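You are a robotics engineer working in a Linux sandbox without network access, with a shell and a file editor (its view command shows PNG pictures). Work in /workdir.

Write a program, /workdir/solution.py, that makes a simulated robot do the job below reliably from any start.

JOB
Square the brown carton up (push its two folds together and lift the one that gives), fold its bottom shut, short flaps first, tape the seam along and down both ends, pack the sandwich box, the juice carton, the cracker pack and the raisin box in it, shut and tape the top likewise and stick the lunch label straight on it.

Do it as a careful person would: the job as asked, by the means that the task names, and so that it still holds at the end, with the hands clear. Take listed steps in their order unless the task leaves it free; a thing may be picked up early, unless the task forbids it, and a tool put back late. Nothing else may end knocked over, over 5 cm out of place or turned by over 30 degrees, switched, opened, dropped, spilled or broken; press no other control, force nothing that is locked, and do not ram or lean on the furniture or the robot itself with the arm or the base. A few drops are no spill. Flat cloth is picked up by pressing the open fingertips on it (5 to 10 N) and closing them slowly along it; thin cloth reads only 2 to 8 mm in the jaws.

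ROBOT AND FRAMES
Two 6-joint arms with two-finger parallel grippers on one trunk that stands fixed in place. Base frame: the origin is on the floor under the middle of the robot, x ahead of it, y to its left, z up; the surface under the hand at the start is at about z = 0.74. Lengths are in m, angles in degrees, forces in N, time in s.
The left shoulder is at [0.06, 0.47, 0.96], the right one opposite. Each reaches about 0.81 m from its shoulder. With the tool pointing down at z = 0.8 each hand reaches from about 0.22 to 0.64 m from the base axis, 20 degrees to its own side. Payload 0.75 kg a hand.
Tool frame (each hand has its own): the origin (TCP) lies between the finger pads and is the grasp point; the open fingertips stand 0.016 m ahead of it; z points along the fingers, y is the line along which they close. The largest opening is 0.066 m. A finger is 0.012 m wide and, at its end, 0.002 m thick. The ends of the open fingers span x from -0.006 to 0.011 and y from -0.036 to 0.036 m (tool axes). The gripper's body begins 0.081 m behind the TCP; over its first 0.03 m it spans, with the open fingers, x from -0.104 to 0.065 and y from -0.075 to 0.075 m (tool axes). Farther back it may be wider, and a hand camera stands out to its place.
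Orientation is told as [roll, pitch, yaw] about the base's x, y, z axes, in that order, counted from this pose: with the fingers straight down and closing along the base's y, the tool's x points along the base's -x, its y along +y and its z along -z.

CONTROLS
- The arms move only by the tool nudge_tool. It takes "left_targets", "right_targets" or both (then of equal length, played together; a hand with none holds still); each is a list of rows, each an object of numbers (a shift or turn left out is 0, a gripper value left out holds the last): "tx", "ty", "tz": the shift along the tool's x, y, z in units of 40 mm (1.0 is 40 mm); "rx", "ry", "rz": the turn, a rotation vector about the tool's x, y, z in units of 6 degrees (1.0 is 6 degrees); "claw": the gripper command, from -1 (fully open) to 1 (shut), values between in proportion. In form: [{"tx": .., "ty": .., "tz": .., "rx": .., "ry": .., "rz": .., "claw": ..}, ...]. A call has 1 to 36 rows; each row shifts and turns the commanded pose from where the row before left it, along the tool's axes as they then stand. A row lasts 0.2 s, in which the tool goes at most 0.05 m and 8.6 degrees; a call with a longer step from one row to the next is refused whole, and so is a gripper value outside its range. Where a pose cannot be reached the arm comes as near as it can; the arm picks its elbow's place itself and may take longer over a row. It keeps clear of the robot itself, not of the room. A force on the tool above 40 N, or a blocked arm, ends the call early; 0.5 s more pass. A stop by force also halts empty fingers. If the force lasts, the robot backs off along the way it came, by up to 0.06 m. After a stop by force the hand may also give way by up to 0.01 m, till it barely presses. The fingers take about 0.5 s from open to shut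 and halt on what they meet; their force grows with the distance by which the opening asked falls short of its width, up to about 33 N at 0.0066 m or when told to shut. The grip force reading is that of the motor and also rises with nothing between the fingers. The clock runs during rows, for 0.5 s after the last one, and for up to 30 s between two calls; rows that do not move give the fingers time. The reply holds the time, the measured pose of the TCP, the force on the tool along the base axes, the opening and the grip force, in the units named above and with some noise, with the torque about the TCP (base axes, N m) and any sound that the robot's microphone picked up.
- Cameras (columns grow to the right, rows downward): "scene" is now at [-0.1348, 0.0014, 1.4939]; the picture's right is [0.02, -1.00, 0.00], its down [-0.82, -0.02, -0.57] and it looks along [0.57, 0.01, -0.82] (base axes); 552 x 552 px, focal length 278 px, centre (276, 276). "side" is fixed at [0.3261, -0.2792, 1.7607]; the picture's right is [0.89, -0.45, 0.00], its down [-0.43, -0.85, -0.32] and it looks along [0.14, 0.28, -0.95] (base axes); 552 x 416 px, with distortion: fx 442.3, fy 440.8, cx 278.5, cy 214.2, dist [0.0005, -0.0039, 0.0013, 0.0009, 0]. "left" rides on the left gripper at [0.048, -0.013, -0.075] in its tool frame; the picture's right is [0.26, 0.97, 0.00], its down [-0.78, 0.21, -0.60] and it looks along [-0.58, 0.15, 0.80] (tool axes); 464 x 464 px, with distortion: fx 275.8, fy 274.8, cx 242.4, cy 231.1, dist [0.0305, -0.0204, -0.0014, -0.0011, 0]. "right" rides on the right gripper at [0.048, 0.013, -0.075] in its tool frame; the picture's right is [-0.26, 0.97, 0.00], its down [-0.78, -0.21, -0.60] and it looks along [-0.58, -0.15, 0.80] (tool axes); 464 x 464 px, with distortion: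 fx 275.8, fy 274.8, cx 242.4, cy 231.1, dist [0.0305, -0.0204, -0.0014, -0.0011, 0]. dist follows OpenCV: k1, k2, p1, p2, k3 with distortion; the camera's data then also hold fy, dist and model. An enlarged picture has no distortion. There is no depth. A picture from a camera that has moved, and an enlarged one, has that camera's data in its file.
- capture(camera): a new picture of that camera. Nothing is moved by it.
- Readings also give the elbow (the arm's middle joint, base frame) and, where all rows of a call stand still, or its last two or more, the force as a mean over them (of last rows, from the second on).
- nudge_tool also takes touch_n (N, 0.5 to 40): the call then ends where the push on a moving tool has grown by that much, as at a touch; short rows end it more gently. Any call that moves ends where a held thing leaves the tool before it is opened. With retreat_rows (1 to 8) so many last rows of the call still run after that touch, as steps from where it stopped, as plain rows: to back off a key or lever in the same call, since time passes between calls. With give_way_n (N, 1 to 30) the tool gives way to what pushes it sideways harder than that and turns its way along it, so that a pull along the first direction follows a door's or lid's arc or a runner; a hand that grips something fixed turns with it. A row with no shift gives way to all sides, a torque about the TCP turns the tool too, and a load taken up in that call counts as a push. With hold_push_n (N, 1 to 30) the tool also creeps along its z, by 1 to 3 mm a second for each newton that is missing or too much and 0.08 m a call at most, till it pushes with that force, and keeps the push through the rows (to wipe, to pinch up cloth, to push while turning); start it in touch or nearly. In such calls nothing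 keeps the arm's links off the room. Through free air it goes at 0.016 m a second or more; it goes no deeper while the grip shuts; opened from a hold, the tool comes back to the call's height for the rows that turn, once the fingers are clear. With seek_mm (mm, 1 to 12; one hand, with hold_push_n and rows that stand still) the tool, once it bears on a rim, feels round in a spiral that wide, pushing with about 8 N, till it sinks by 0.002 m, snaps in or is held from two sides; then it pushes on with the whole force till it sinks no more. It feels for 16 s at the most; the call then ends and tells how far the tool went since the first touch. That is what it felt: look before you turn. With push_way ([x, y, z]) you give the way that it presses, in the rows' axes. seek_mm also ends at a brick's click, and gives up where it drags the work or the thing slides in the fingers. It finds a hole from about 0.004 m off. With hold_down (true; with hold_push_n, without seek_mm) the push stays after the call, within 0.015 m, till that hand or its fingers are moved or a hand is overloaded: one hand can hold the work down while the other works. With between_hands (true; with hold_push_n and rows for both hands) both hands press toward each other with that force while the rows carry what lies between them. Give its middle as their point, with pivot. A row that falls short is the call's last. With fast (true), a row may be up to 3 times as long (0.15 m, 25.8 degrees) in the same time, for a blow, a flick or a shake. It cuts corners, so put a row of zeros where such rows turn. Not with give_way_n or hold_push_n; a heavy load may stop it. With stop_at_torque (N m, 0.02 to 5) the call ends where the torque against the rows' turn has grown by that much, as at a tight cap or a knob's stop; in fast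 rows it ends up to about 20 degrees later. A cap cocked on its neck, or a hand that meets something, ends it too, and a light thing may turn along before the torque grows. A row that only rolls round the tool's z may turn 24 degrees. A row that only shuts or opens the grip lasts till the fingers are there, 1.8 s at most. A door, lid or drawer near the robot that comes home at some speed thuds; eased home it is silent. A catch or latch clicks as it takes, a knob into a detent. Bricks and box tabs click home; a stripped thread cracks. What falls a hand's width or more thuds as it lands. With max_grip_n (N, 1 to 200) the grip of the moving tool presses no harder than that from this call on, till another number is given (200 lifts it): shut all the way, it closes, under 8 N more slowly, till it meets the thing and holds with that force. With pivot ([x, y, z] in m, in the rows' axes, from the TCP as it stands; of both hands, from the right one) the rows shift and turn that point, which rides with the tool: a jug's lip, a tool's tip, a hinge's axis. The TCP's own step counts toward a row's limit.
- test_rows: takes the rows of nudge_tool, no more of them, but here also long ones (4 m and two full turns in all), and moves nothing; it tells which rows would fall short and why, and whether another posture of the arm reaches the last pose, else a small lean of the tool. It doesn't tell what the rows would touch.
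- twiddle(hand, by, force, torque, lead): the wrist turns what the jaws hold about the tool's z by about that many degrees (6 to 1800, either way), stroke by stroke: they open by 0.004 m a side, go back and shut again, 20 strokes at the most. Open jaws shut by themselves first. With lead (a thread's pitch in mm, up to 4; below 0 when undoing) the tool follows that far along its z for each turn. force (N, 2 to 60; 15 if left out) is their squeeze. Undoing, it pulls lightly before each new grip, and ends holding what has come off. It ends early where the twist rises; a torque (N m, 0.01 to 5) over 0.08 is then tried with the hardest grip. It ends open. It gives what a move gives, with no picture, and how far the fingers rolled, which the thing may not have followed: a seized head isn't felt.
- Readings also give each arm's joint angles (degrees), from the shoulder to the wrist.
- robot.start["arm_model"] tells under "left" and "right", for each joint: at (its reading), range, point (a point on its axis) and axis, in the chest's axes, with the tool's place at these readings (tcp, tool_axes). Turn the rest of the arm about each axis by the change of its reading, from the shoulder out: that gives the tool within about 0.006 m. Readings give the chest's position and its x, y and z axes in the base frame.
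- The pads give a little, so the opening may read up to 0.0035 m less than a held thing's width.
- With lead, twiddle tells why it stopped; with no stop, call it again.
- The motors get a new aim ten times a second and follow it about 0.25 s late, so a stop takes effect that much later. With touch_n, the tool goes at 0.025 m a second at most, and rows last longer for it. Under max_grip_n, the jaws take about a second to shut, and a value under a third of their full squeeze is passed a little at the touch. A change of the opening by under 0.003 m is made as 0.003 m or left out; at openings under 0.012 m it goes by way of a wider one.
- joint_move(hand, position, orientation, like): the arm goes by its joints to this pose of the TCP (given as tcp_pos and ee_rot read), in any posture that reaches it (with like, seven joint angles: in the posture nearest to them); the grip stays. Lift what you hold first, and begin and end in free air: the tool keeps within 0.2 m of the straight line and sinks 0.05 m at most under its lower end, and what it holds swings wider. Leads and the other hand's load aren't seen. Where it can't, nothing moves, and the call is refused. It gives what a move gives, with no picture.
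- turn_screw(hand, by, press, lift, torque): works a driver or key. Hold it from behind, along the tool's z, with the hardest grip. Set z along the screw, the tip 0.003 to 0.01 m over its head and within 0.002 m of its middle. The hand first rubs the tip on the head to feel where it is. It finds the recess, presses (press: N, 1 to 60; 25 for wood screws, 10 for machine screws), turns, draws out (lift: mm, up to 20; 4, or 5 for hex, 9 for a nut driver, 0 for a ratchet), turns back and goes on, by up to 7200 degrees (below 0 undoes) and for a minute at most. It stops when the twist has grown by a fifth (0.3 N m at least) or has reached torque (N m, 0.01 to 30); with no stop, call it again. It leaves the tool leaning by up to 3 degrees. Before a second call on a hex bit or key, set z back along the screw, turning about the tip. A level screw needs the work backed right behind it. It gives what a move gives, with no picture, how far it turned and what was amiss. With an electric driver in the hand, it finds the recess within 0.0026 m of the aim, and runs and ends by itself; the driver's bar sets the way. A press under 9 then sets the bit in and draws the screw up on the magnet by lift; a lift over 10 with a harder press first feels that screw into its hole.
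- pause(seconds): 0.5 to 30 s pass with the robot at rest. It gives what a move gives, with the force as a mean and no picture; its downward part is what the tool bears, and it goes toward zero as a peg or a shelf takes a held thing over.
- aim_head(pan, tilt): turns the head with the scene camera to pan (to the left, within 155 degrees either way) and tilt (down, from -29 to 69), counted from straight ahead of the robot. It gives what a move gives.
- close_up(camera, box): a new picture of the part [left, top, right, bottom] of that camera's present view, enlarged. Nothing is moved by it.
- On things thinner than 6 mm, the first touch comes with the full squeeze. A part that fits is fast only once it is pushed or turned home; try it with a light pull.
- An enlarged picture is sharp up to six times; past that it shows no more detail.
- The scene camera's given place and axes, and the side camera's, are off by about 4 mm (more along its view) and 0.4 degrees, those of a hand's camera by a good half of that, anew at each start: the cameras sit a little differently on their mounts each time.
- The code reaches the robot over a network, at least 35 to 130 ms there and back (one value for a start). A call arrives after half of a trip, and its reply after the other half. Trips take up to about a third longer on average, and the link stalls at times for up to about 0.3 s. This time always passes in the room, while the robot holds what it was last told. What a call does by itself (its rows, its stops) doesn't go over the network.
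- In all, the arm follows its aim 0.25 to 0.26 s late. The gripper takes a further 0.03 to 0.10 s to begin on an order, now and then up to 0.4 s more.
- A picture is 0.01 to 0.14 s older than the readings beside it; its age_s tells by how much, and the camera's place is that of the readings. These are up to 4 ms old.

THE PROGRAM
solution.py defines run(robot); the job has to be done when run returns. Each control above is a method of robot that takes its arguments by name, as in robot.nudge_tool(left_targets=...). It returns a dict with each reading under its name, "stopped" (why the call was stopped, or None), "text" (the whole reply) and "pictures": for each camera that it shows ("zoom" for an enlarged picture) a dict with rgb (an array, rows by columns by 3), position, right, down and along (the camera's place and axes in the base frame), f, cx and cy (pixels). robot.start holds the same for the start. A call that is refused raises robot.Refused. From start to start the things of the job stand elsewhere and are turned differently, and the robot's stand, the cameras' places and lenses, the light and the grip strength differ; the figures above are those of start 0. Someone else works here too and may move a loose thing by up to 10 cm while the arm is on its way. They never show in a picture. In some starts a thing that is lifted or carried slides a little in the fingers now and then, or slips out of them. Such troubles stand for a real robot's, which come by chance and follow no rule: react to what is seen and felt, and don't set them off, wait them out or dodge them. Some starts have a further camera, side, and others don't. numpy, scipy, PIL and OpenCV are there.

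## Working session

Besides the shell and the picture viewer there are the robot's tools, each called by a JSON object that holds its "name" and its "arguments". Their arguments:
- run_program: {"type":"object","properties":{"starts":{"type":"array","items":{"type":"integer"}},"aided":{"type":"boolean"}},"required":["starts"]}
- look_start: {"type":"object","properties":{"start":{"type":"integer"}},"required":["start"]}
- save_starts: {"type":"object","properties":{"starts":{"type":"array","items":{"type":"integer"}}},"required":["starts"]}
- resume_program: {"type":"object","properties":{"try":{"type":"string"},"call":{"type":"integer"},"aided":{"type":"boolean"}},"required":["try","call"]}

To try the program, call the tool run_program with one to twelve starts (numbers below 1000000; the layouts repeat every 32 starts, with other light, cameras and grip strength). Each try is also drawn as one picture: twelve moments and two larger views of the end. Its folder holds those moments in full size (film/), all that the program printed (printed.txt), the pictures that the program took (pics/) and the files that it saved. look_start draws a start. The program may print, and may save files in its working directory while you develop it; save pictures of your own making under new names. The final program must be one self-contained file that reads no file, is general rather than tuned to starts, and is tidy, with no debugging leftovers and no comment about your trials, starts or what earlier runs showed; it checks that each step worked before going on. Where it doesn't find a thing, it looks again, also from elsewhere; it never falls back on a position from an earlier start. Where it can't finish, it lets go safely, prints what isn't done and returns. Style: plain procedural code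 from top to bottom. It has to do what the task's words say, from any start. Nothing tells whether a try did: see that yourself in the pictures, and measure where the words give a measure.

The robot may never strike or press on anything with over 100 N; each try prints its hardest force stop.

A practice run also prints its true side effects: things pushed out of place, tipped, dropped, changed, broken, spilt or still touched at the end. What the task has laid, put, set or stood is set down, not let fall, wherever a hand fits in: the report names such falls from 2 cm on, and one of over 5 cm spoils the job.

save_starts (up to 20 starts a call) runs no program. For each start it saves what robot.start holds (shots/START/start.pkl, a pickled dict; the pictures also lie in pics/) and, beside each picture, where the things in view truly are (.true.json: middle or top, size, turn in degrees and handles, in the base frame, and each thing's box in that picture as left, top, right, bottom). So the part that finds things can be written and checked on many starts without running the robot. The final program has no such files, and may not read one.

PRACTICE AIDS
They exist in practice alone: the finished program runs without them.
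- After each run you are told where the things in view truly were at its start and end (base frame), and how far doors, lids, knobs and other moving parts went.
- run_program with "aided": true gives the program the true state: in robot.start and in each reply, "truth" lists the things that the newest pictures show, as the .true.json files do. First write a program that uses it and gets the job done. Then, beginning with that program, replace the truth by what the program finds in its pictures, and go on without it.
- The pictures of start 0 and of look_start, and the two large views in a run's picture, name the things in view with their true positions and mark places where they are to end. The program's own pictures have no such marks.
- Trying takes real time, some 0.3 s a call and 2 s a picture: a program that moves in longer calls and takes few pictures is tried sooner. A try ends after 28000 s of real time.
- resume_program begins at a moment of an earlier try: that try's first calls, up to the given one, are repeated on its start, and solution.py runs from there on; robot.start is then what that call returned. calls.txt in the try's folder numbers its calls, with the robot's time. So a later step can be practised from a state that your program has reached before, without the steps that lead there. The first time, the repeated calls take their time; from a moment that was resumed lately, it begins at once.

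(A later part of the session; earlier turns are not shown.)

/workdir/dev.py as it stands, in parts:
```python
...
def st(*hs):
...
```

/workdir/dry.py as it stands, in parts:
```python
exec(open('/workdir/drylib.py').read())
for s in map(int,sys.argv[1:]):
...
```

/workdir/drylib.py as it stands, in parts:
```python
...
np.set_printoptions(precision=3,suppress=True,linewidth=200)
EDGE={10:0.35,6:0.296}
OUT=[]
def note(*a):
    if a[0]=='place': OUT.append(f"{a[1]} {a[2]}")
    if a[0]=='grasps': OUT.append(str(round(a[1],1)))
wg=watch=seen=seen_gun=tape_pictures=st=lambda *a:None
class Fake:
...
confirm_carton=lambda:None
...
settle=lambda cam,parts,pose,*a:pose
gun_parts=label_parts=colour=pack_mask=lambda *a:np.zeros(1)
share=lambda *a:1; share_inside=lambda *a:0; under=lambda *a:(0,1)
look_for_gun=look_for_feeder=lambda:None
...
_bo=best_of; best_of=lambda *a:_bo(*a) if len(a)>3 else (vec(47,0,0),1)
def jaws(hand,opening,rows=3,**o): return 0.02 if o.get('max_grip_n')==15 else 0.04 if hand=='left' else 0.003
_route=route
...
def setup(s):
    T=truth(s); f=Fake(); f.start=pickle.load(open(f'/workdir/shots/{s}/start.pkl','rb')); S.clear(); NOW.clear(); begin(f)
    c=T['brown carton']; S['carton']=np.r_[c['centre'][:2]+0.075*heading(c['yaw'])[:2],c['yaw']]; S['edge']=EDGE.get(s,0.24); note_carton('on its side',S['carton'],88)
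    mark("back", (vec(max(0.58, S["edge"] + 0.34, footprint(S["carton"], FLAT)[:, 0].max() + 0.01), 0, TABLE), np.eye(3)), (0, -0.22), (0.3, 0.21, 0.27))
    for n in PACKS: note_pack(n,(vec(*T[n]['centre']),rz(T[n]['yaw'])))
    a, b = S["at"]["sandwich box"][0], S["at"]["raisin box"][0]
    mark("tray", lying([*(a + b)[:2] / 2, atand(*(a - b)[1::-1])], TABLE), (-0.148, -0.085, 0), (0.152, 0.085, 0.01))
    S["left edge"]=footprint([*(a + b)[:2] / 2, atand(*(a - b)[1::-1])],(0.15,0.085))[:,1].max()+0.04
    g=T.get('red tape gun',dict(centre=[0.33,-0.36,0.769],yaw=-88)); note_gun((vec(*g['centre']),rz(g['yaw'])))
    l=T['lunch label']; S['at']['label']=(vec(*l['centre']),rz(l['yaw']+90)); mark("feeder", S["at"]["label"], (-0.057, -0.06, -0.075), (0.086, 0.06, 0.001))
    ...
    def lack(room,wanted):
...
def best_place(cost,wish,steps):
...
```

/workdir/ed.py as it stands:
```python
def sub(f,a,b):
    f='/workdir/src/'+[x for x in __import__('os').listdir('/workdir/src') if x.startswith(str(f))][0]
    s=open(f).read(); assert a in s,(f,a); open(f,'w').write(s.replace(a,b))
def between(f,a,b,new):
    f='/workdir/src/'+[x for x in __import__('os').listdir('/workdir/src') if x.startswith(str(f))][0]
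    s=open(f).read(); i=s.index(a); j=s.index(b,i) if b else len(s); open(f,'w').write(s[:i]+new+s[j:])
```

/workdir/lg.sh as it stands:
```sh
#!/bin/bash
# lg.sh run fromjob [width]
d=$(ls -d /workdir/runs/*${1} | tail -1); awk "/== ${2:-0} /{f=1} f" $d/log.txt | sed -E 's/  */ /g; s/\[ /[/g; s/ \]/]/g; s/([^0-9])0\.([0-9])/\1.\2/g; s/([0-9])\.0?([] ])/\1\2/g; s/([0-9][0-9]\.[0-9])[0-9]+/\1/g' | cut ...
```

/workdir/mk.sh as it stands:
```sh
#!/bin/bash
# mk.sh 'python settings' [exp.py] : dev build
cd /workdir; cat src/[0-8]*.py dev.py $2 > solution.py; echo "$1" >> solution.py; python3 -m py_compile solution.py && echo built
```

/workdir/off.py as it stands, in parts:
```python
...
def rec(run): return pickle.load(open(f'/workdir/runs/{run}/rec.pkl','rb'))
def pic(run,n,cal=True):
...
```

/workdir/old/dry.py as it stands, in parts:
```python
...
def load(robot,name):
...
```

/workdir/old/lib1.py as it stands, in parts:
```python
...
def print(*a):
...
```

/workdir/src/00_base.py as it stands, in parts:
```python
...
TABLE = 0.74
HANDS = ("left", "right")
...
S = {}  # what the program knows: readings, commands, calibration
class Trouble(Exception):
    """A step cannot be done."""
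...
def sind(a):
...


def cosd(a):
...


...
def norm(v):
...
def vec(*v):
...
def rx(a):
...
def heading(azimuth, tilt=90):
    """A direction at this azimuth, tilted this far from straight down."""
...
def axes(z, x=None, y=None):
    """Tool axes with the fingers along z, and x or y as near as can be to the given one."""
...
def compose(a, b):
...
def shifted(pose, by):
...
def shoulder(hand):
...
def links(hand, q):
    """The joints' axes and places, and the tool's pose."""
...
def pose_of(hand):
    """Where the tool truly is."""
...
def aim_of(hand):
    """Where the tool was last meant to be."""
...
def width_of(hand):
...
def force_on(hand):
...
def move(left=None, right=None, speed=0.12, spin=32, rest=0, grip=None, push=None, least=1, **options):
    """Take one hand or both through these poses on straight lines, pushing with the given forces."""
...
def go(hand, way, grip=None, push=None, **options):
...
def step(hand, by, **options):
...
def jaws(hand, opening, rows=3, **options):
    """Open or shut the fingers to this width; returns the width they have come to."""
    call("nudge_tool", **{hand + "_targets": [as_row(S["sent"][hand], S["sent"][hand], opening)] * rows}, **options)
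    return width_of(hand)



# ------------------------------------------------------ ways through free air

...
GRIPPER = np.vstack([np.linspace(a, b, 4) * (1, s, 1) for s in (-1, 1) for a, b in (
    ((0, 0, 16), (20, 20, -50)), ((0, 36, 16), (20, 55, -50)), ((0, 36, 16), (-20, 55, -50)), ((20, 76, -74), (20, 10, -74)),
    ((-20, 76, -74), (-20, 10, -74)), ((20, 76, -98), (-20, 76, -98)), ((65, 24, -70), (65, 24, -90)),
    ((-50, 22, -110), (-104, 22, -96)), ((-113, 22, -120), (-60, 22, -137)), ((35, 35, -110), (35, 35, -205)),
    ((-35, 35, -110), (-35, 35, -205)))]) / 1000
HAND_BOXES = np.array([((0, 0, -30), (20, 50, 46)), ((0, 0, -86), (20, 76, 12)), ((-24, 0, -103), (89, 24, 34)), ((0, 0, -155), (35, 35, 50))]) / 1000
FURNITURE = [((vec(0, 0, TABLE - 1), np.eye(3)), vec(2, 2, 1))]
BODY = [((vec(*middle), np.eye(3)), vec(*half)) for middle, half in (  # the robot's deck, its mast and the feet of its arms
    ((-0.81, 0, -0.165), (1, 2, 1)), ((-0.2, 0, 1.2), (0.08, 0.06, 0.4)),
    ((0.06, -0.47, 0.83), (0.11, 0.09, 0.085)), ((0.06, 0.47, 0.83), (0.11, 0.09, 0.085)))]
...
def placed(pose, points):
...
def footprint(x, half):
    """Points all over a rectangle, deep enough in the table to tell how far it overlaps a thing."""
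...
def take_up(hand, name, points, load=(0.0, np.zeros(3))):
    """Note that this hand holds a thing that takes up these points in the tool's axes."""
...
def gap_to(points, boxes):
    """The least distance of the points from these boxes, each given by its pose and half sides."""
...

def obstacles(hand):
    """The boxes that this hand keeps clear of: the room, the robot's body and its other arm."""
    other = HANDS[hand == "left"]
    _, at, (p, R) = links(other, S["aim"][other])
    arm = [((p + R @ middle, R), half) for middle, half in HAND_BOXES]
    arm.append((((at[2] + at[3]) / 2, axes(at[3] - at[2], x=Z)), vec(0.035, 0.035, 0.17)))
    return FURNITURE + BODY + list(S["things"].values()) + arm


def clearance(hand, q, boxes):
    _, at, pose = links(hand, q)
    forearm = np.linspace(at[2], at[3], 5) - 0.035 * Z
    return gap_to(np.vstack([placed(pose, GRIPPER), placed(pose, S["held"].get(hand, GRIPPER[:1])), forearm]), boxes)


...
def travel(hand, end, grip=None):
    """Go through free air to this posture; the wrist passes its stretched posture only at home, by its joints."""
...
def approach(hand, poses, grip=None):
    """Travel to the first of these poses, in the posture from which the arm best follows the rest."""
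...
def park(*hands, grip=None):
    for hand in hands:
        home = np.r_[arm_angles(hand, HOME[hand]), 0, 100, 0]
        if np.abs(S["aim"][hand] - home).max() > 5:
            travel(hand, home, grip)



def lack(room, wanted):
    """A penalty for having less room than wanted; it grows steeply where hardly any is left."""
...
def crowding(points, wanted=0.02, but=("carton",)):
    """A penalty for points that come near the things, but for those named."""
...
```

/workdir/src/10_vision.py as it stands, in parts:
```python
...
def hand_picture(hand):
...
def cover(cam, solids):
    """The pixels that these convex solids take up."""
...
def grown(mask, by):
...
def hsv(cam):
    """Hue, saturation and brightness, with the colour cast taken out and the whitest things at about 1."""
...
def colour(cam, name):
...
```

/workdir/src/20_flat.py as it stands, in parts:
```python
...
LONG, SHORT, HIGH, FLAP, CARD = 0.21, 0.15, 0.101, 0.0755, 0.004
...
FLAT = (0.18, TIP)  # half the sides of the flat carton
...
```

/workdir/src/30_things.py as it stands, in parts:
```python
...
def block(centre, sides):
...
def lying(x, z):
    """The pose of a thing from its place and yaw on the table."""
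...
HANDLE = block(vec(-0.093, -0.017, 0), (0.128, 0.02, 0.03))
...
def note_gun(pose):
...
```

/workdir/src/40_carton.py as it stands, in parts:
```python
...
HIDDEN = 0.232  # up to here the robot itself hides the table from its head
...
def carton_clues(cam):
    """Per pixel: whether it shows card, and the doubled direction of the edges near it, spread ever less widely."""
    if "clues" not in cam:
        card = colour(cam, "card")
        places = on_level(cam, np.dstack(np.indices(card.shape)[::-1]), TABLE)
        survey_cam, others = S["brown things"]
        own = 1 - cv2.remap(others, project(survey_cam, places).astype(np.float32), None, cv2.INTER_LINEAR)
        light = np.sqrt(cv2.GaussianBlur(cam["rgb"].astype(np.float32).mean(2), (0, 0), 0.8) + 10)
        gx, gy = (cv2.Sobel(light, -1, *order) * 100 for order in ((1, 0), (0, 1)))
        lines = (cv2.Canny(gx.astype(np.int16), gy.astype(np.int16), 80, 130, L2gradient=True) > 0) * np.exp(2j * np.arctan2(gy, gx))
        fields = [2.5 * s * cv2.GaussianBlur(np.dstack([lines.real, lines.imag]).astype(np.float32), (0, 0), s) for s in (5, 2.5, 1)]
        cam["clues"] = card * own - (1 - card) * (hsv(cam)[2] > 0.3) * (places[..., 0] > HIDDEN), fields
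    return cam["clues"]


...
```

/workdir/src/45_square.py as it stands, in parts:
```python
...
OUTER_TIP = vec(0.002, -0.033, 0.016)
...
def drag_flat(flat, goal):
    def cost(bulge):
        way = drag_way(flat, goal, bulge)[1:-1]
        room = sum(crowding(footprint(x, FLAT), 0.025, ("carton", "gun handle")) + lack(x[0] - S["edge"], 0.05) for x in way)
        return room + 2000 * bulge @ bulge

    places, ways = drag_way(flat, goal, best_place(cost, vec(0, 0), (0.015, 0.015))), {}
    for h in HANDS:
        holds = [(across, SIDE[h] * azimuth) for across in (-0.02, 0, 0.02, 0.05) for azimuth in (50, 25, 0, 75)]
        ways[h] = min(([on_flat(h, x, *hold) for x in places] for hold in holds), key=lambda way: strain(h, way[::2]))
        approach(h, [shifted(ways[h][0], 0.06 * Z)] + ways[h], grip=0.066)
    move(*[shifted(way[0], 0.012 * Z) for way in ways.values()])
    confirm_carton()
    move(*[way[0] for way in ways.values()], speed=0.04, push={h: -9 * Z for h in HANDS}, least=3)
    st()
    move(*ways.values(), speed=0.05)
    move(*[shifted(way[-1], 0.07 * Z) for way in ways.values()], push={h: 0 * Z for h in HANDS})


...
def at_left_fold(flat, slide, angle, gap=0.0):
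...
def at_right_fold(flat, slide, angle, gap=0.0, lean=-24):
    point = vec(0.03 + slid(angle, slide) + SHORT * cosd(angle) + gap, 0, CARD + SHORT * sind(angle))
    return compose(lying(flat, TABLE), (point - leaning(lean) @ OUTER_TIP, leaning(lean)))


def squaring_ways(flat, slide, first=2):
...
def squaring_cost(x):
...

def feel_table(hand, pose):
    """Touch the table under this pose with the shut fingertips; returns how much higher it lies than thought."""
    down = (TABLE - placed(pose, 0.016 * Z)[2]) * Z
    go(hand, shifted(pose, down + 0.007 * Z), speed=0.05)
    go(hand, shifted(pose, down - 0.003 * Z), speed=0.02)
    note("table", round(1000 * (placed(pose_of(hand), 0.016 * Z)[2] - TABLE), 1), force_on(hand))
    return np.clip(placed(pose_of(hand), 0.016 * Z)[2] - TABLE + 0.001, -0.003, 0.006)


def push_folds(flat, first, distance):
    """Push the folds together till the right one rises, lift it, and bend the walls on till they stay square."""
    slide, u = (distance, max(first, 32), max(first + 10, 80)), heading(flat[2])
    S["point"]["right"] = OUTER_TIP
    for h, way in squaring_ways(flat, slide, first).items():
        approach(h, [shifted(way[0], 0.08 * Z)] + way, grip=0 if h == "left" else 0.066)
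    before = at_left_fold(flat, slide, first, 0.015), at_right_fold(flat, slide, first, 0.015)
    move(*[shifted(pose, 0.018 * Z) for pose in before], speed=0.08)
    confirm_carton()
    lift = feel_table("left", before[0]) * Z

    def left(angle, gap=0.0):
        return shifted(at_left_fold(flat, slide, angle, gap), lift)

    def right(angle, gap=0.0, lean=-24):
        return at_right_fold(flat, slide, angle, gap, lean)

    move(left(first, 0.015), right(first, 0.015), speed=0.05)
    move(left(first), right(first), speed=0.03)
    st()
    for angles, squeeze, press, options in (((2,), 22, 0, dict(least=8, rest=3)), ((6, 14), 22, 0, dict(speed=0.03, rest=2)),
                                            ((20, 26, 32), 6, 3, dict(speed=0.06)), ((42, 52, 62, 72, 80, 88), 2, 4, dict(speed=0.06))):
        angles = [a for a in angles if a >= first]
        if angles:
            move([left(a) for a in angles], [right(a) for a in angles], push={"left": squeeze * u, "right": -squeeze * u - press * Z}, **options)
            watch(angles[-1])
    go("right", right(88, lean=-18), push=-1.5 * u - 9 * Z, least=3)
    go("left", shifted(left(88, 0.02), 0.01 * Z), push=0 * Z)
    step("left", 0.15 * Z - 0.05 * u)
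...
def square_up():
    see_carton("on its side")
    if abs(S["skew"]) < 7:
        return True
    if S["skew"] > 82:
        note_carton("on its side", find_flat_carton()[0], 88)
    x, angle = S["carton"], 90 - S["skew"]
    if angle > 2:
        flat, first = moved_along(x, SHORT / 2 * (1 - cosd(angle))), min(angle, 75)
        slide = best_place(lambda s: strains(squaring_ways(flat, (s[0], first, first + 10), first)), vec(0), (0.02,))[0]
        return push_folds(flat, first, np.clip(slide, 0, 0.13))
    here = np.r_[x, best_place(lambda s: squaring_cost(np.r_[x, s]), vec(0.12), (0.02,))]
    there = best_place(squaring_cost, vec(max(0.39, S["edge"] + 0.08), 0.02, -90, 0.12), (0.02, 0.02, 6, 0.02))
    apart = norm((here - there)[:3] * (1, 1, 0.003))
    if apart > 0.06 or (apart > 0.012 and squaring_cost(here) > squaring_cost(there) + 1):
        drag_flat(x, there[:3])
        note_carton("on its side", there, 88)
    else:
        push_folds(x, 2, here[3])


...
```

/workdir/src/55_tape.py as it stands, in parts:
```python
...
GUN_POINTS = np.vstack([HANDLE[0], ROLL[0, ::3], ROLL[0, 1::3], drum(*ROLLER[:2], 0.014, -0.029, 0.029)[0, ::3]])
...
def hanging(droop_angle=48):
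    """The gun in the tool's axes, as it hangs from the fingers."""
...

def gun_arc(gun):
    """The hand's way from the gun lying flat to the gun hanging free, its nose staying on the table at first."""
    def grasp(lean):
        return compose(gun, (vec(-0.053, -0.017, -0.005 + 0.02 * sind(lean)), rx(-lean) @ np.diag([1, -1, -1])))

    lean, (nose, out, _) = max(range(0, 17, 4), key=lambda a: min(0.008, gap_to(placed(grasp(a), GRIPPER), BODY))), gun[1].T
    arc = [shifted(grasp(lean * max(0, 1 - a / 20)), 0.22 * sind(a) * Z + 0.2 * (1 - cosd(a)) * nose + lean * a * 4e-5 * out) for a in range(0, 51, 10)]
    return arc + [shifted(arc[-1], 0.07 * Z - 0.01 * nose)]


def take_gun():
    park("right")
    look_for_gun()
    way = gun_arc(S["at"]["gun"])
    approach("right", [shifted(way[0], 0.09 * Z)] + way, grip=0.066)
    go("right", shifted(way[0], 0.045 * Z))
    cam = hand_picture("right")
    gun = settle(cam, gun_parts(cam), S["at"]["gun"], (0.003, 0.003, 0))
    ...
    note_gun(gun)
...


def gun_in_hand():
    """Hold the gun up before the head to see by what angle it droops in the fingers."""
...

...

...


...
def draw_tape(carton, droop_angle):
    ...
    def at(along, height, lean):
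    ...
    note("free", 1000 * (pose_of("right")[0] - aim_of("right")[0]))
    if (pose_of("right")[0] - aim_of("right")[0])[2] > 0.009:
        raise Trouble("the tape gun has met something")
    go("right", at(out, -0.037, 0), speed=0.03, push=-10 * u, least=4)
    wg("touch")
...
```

View /workdir/v/a.png

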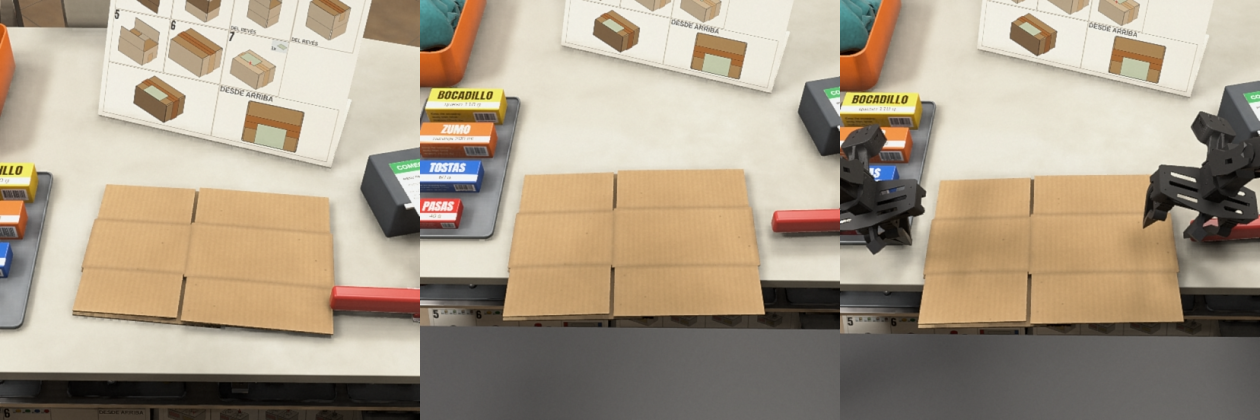

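```bash
cd /workdir && python3 - <<'E'
import sys; sys.path.insert(0,'/workdir')
from off import *
for run in sorted(glob.glob('runs/06[0567]_*/rec.pkl')):
    run=run.split('/')[1]; R,_,_=rec(run); L=[]
    if not R: continue
    for (n,_,_,r),(_,sent,_,_) in zip(R,R[1:]):
        for h in HANDS:
            if not r['stopped']: L.append((round(1000*norm(sent[h][0]-r[h+'_tcp_pos'])),n,h[0]))
    print(run,sorted(L)[::-1][:4],[(n,r['stopped'][:50]) for n,_,_,r in R if r['stopped'] and 'block' in r['stopped']][:3])
E
./lg.sh 067_start10 1 130 | grep -A8 table | grep -v place | tail -14
```

```text
060_start0 [(72, 75, 'l'), (71, 77, 'l'), (57, 477, 'r'), (52, 475, 'r')] []
060_start13 [(69, 81, 'r'), (67, 79, 'r'), (53, 480, 'r'), (52, 478, 'r')] []
060_start4 [(63, 77, 'r'), (62, 75, 'r'), (57, 461, 'r'), (55, 75, 'l')] []
065_start1 [(64, 75, 'l'), (62, 76, 'l'), (59, 76, 'r'), (57, 75, 'r')] []
065_start2 [(21, 144, 'l'), (21, 99, 'l'), (20, 146, 'l'), (20, 145, 'l')] []
065_start3 [(59, 76, 'r'), (59, 75, 'r'), (53, 75, 'l'), (52, 76, 'l')] []
065_start5 [(25, 99, 'l'), (24, 127, 'l'), (24, 115, 'l'), (24, 114, 'l')] []
065_start6 [(59, 108, 'r'), (58, 107, 'r'), (51, 107, 'l'), (50, 108, 'l')] []
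065_start7 [(60, 76, 'l'), (59, 77, 'l'), (50, 429, 'r'), (50, 428, 'r')] []
066_start1 [(62, 78, 'l'), (60, 79, 'l'), (58, 79, 'r'), (57, 78, 'r')] []
066_start11 [(21, 3, 'r'), (20, 142, 'l'), (20, 113, 'l'), (20, 112, 'l')] []
066_start2 [(20, 132, 'l'), (20, 115, 'l'), (20, 100, 'l'), (19, 147, 'l')] []
066_start3 [(58, 78, 'r'), (57, 79, 'r'), (53, 78, 'l'), (52, 540, 'r')] []
066_start5 [(25, 138, 'l'), (25, 95, 'l'), (25, 65, 'l'), (24, 141, 'l')] []
066_start6 [(347, 552, 'r'), (347, 551, 'r'), (347, 550, 'r'), (337, 560, 'r')] []
067_start10 [(75, 108, 'l'), (74, 128, 'l'), (74, 77, 'l'), (68, 128, 'r')] [(78, 'stopped in row 6 (right hand): the arm was blocked'), (109, 'stopped in row 7 (right hand): the arm was blocked'), (129, 'stopped in row 3 (right hand): the arm was blocked')]
067_start11 [(53, 89, 'l'), (52, 90, 'l'), (42, 90, 'r'), (42, 89, 'r')] []
067_start12 [(58, 78, 'r'), (57, 79, 'r'), (46, 79, 'l'), (46, 78, 'l')] []
067_start15 [(24, 100, 'r'), (23, 159, 'r'), (23, 148, 'r'), (23, 115, 'r')] []
067_start2 [(22, 130, 'l'), (22, 129, 'l'), (22, 117, 'l'), (22, 105, 'l')] []
067_start5 [(65, 77, 'l'), (63, 78, 'l'), (42, 78, 'r'), (42, 77, 'r')] []
--
[105] table 2.700 [-10.5 9.6 15.7]
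[107] l p[.445 .094 .76] d[.6 1 -.2] a.1 F[-7.4 6.7 3] w.0 q[42 42 90 14 28 30]
[107] r p[.47 -.248 .779] d[1.2 -.2 1.5] a.3 F[-6.8 -3.2 3.6] w.066 q[20 32 106 37 33 -13]
[109] STOP stopped in row 7 (right hand): the arm was blocked; the commanded pose is now the measured one
[109] TROUBLE a hand was stopped: stopped in row 7 (right hand): the arm was blocked; the commanded pose is now the measured
[118] seen on its side [.461 -.099] [-85 88 0 0 0 0] .020 | m[.46 -.102 .746] y-85 t0 
[123] confirm [-2 0 0] 715
[125] table 2.600 [-6.5 8.1 13.9]
[127] l p[.444 .087 .762] d[0 1.4 1] a.1 F[-7.5 7.2 3.8] w.0 q[43 42 89 13 28 33]
[127] r p[.477 -.255 .777] d[1.4 -.2 -.1] a.3 F[-5.2 -2.9 3.4] w.066 q[19 33 105 37 35 -14]
[129] STOP stopped in row 3 (right hand): the arm was blocked; the commanded pose is now the measured one
[129] TROUBLE a hand was stopped: stopped in row 3 (right hand): the arm was blocked; the commanded pose is now the measured
[138] seen on its side [.464 -.103] [-85 88 0 0 0 0] .010 | m[.463 -.105 .746] y-85 t0 
```

```bash
cd /workdir && cat > _e.py <<'E'
from ed import *
# arms in the picture
between('00','def obstacles(hand):','def clearance','''def arm_boxes(hand):
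    _, at, (p, R) = links(hand, S["aim"][hand])
    forearm = ((at[2] + at[3]) / 2, axes(at[3] - at[2], x=Z)), vec(0.035, 0.035, 0.17)
    return [((p + R @ middle, R), half) for middle, half in HAND_BOXES] + [forearm]


def obstacles(hand):
    """The boxes that this hand keeps clear of: the room, the robot's body and its other arm."""
    return FURNITURE + BODY + list(S["things"].values()) + arm_boxes(HANDS[hand == "left"])


''')
sub('00','''def jaws(hand,''','''def check_free(hand, limit):
    """Make sure that nothing has held this hand up on its way down."""
    if (pose_of(hand)[0] - aim_of(hand)[0])[2] > limit:
        raise Trouble(f"the {hand} hand has met something")


def jaws(hand,''')
sub('00','''    return width_of(hand)



''','''    return width_of(hand)


''')
sub('00','''            travel(hand, home, grip)



''','''            travel(hand, home, grip)


''')
sub('40','''        cam["clues"] = card * own - (1 - card) * (hsv(cam)[2] > 0.3) * (places[..., 0] > HIDDEN), fields''',
'''        arms = cover(cam, np.concatenate([placed(pose, block(0 * X, 2 * half)) for h in HANDS for pose, half in arm_boxes(h)]))
        cam["clues"] = card * own - (1 - card) * (hsv(cam)[2] > 0.3) * (places[..., 0] > HIDDEN) * ~grown(arms, 6), fields''')
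# flat carton
sub('45','''        room = sum(crowding(footprint(x, FLAT), 0.025, ("carton", "gun handle")) + lack(x[0] - S["edge"], 0.05) for x in way)
        return room + 2000 * bulge @ bulge''','''        room = sum(crowding(ground, 0.025, ("carton", "gun handle")) + crowding(ground) / 30 for ground in (footprint(x, FLAT) for x in way))
        return room + lack(min(x[0] for x in way) - S["edge"], 0.05) + 2000 * bulge @ bulge''')
sub('45','push={h: -9 * Z for h in HANDS}, least=3','push={h: -6 * Z for h in HANDS}, least=3')
sub('45','CARD + SHORT * sind(angle))\n    return compose(lying(flat','np.interp(angle, (14, 40), (0.002, CARD)) + SHORT * sind(angle))\n    return compose(lying(flat')
between('45','def feel_table(','    for angles, squeeze','''def feel_table(hand, pose):
    """Touch the table under this pose with a fingertip; returns how much higher it lies than thought."""
    down = (TABLE - placed(pose, S["point"][hand])[2]) * Z
    go(hand, shifted(pose, down + 0.008 * Z), speed=0.04)
    check_free(hand, 0.006)
    go(hand, shifted(pose, down - 0.002 * Z), speed=0.02)
    higher = placed(pose_of(hand), S["point"][hand])[2] - TABLE
    note("table", round(1000 * higher, 1), force_on(hand))
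    return np.clip(higher + 0.0005, -0.003, 0.006) * Z


def push_folds(flat, first, distance):
    """Push the folds together till the right one rises, lift it, and bend the walls on till they stay square."""
    slide, u = (distance, max(first, 32), max(first + 10, 80)), heading(flat[2])
    S["point"]["right"] = OUTER_TIP
    ways = squaring_ways(flat, slide, first)
    for h, way in ways.items():
        approach(h, [shifted(way[0], 0.08 * Z)] + way, grip=0 if h == "left" else 0.066)
    move(*[shifted(way[0], 0.018 * Z) for way in ways.values()], speed=0.08)
    confirm_carton()
    lift = {h: feel_table(h, way[0]) if h == "left" or first < 5 else 0 * Z for h, way in ways.items()}
    reach = max((way[0][0] - shoulder(h))[0] * norm((way[0][0] - shoulder(h))[:2]) for h, way in ways.items())
    firm = min(20, 3.2 / reach)  # a farther arm gives way more

    def left(angle, gap=0.0):
        return shifted(at_left_fold(flat, slide, angle, gap), lift["left"])

    def right(angle, gap=0.0, lean=-24):
        return shifted(at_right_fold(flat, slide, angle, gap, lean), lift["right"])

    move(left(first, 0.015), right(first, 0.015), speed=0.05)
    move(left(first), right(first), speed=0.03)
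    st()
''')
sub('45','(((2,), 22, 0, dict(least=8, rest=3)), ((6, 14), 22, 0,','(((2,), firm, 0, dict(least=8, rest=3)), ((6, 14), firm, 0,')
sub('45','''    here = np.r_[x, best_place(lambda s: squaring_cost(np.r_[x, s]), vec(0.12), (0.02,))]
''','''    look_for_gun()
    here = min((np.r_[x, slide] for slide in np.arange(0.13, 0, -0.01)), key=lambda place: squaring_cost(place) + 10 * abs(place[3] - 0.12))
    note("here", here, squaring_cost(here))
''')
sub('45','''    if apart > 0.06 or (apart > 0.012 and squaring_cost(here) > squaring_cost(there) + 1):
        drag_flat(x, there[:3])''','''    if apart > 0.06 or (apart > 0.012 and squaring_cost(here) > squaring_cost(there) + 1 + 10 * S["done"].count("drag")):
        drag_flat(x, there[:3])
        S["done"].append("drag")''')
# gun
between('55','def gun_arc(gun):','def gun_in_hand','''def gun_grasp(gun, lean=0):
    return compose(gun, (vec(-0.053, -0.017, -0.005 + 0.02 * sind(lean)), rx(-lean) @ np.diag([1, -1, -1])))


def gun_arc(gun):
    """The hand's way from the gun lying flat to the gun hanging free, its nose staying on the table at first."""
    grasp, nose = gun_grasp(gun), gun[1][:, 0]
    return [shifted(grasp, 0.22 * sind(a) * Z + 0.2 * (1 - cosd(a)) * nose) for a in range(0, 51, 10)] + [shifted(grasp, 0.24 * Z + 0.06 * nose)]


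def off_body(pose):
    return gap_to(placed(pose, GRIPPER), BODY)


def grip_gun(lean):
    """Shut the fingers lightly on the handle, after a look from close by."""
    grasp = gun_grasp(S["at"]["gun"], lean)
    approach("right", [shifted(grasp, 0.09 * Z), grasp], grip=0.066)
    go("right", shifted(grasp, 0.045 * Z))
    cam = hand_picture("right")
    gun = settle(cam, gun_parts(cam), S["at"]["gun"], (0.003, 0.003, 0))
    note("gun", lean, (gun[0] - S["at"]["gun"][0]) * 1000, share(cam, colour(cam, "red"), placed(gun, HANDLE)))
    if norm(gun[0] - S["at"]["gun"][0]) > 0.02 or share(cam, colour(cam, "red"), placed(gun, HANDLE)) < 0.6:
        raise Trouble("the tape gun has been moved")
    note_gun(gun)
    go("right", shifted(gun_grasp(gun, lean), 0.035 * Z), grip=0.042 + lean / 3000, least=3)
    go("right", gun_grasp(gun, lean), speed=0.06)
    width = jaws("right", 0, 6, max_grip_n=15)
    note("gun width", width)
    if not 0.015 < width < 0.027 + lean / 2000:
        raise Trouble("the fingers have missed the tape gun's handle")


def draw_gun_out(gun):
    """Slide a gun that lies too near the robot to be taken from straight above."""
    out = gun[1][:, 1]
    grip_gun(max(range(8, 33, 4), key=lambda lean: min(0.01, off_body(gun_grasp(gun, lean)))))
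    by = max(np.arange(0.01, 0.07, 0.003), key=lambda d: min(0.01, off_body(shifted(gun_grasp(S["at"]["gun"]), d * out))))
    step("right", by * out, speed=0.04)
    jaws("right", 0.05, max_grip_n=200)
    note_gun(shifted(gun, by * out))
    step("right", 0.09 * Z)


def take_gun():
    for _ in range(3):
        park("right")
        look_for_gun()
        if off_body(gun_grasp(S["at"]["gun"])) > 0.004:
            break
        draw_gun_out(S["at"]["gun"])
    grip_gun(0)
    take_up("right", "gun", placed(hanging(), GUN_POINTS), (0.42, vec(0.06, 0, 0.04)))
    del S["things"]["gun handle"]
    go("right", gun_arc(S["at"]["gun"])[1:], speed=0.07)
    jaws("right", 0, max_grip_n=200)


''')
sub('55','''    if (pose_of("right")[0] - aim_of("right")[0])[2] > 0.009:
        raise Trouble("the tape gun has met something")
''','''    check_free("right", 0.009)
''')
E
python3 _e.py; grep -h "free" runs/067_start12/log.txt; python3 - <<'E'
s=open('/workdir/drylib.py').read()
s=s.replace("    g=T.get('red tape gun',dict(centre=[0.33,-0.36,0.769],yaw=-88))","    if s==15: T['red tape gun']=dict(centre=[0.408,-0.331,0.769],yaw=-92)\n    g=T.get('red tape gun',dict(centre=[0.33,-0.36,0.769],yaw=-88))").replace("EDGE={10:0.35,6:0.296}","EDGE={10:0.35,6:0.296,15:0.3}").replace("    if a[0]=='grasps'","    if a[0]=='gun' and a[1]: OUT.append(f'gunlean {a[1]}')\n    if a[0]=='grasps'")
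open('/workdir/drylib.py','w').write(s)
E
(python3 dry.py 2 3 5 > /tmp/a.txt & python3 dry.py 10 11 14 15 > /tmp/b.txt; wait); cat /tmp/a.txt /tmp/b.txt | sed 's/  */ /g' | grep -E "layout|^(1|6|16) |<|TROU|Error|File" | cut -c1-200; ./mk.sh "UNTIL=7"; python3 - <<'E'
import sys; sys.path.insert(0,'/workdir')
from off import *
s,t=pickle.load(open('runs/067_start2/ck1.pkl','rb')); S.update(s)
R,_,_=rec('067_start2'); S['aim']=[aim for n,_,aim,_ in R if n==78][0]
a=pic('067_start2',79); S['carton']=vec(.324,-.051,-92); S['skew']=88
carton_picture=lambda:a
confirm_carton()
for r in ('067_start15','067_start10','067_start2'): print(pickle.load(open(f'runs/{r}/ck1.pkl','rb'))[0]['edge'])
E
```

```text
[183] free [ 1.266 -0.147 -0.632]
[408] free [ 0.182 -1.084  2.458]
--- layout 2 [ 0.301 -0.058 -100. ]
1 [ 0.325 -0.06 -91.5 0.07 ] 4.8 ; { feeder 17} ; [0. 0.022] 1.93
6 gunlean 20
--- layout 3 [ 0.398 0.064 -83. ]
1 [ 0.385 0.065 -97.5 0.14 ] 4.28 ; { feeder 17} ; [0. 0.004] 1.25
6 [ 0.325 -0.05 -26.5 ] 23.62 ; { feeder 6, r body 5, r stretch 23} ; gunlean 8
8 [ 0.355 0.05 -102. ] 20.38 ; {l ease 0, l ease -20, l ease -2, l ease -2, l ease -2, l ease -90} ; <left gap 0.012 ends 0.112 0.018>
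16 [ 0.335 -0.04 -31. ] 29.82 ; { feeder 6, r stretch 22, 3, feeder 6}
--- layout 5 [ 0.299 -0.122 -115. ]
1 [ 0.38 -0.1 -96. 0.12] 5.55 ; { feeder 16} ; [-0.022 0.037] 5.31
6 gunlean 12
--- layout 10 [ 0.52 -0.127 -73. ]
1 [ 0.42 -0.07 -96. 0.12] 8.13 ; { tray 16, r gun handle 5} ; [-0.004 0. ] 2.37 ; { gun handle 2, gun handle 2, gun handle 5}
6 [ 0.395 -0.085 -28. ] 58.01 ; {l stretch 15, r stretch 12} ; <right gap 0.001 ends 0.082 0.013>
--- layout 11 [ 0.293 -0.047 -114. ]
1 [ 0.32 -0.065 -93. 0.14 ] 15.06 ; { feeder 10, l tray 4} ; [-0.011 0.004] 2.2
6 gunlean 32
--- layout 14 [ 0.358 -0.109 -112. ]
1 [ 0.31 -0.105 -94.5 0.015] 2.83 ; [-0.011 0.019] 2.29
6 gunlean 16
--- layout 15 [ 0.492 -0.013 -95. ]
1 [ 0.45 -0.045 -90. 0.08 ] 108.3 ; { gun handle 2, r gun 7} ; [-0.007 0.045] 6.79 ; { gun handle -0, gun handle 5, gun handle 3, gun handle 2}
6 <right gap 0.004 ends 0.082 0.013>
builtTraceback (most recent call last):
  File "<string>", line 213, in call
KeyError: 'robot'

During handling of the above exception, another exception occurred:

Traceback (most recent call last):
  File "<stdin>", line 7, in <module>
  File "<string>", line 147, in confirm_carton
  File "<string>", line 109, in carton_picture
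  File "<string>", line 79, in head_picture
  File "<string>", line 74, in raw_head_picture
  File "<string>", line 214, in call
KeyError: 'robot'
```

```bash
cd /workdir && ls && wc -l src/*.py && cat mk.sh && cat lg.sh && ls runs | tail -8
```

```text
__pycache__
_e.py
ck
dev.py
dr.sh
dry.py
drylib.py
ed.py
exp.py
lay.py
lg.sh
mk.sh
mont.py
nv.py
off.py
old
pics
pk.py
runs
shots
solution.py
src
start0
t1.py
t2.py
t3.py
t4.py
t5.py
t6.py
t7.py
v
zz.sh
  522 src/00_base.py
  308 src/10_vision.py
  111 src/20_flat.py
  152 src/30_things.py
  178 src/40_carton.py
  274 src/45_square.py
  125 src/50_shut.py
  218 src/55_tape.py
  203 src/60_pack.py
   82 src/80_run.py
 2173 total
#!/bin/bash
# mk.sh 'python settings' [exp.py] : dev build
cd /workdir; cat src/[0-8]*.py dev.py $2 > solution.py; echo "$1" >> solution.py; python3 -m py_compile solution.py && echo built
#!/bin/bash
# lg.sh run fromjob [width]
d=$(ls -d /workdir/runs/*${1} | tail -1); awk "/== ${2:-0} /{f=1} f" $d/log.txt | sed -E 's/  */ /g; s/\[ /[/g; s/ \]/]/g; s/([^0-9])0\.([0-9])/\1.\2/g; s/([0-9])\.0?([] ])/\1\2/g; s/([0-9][0-9]\.[0-9])[0-9]+/\1/g' | cut -c1-${3:-190}
066_start5
066_start6
067_start10
067_start11
067_start12
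067_start15
067_start2
067_start5
```

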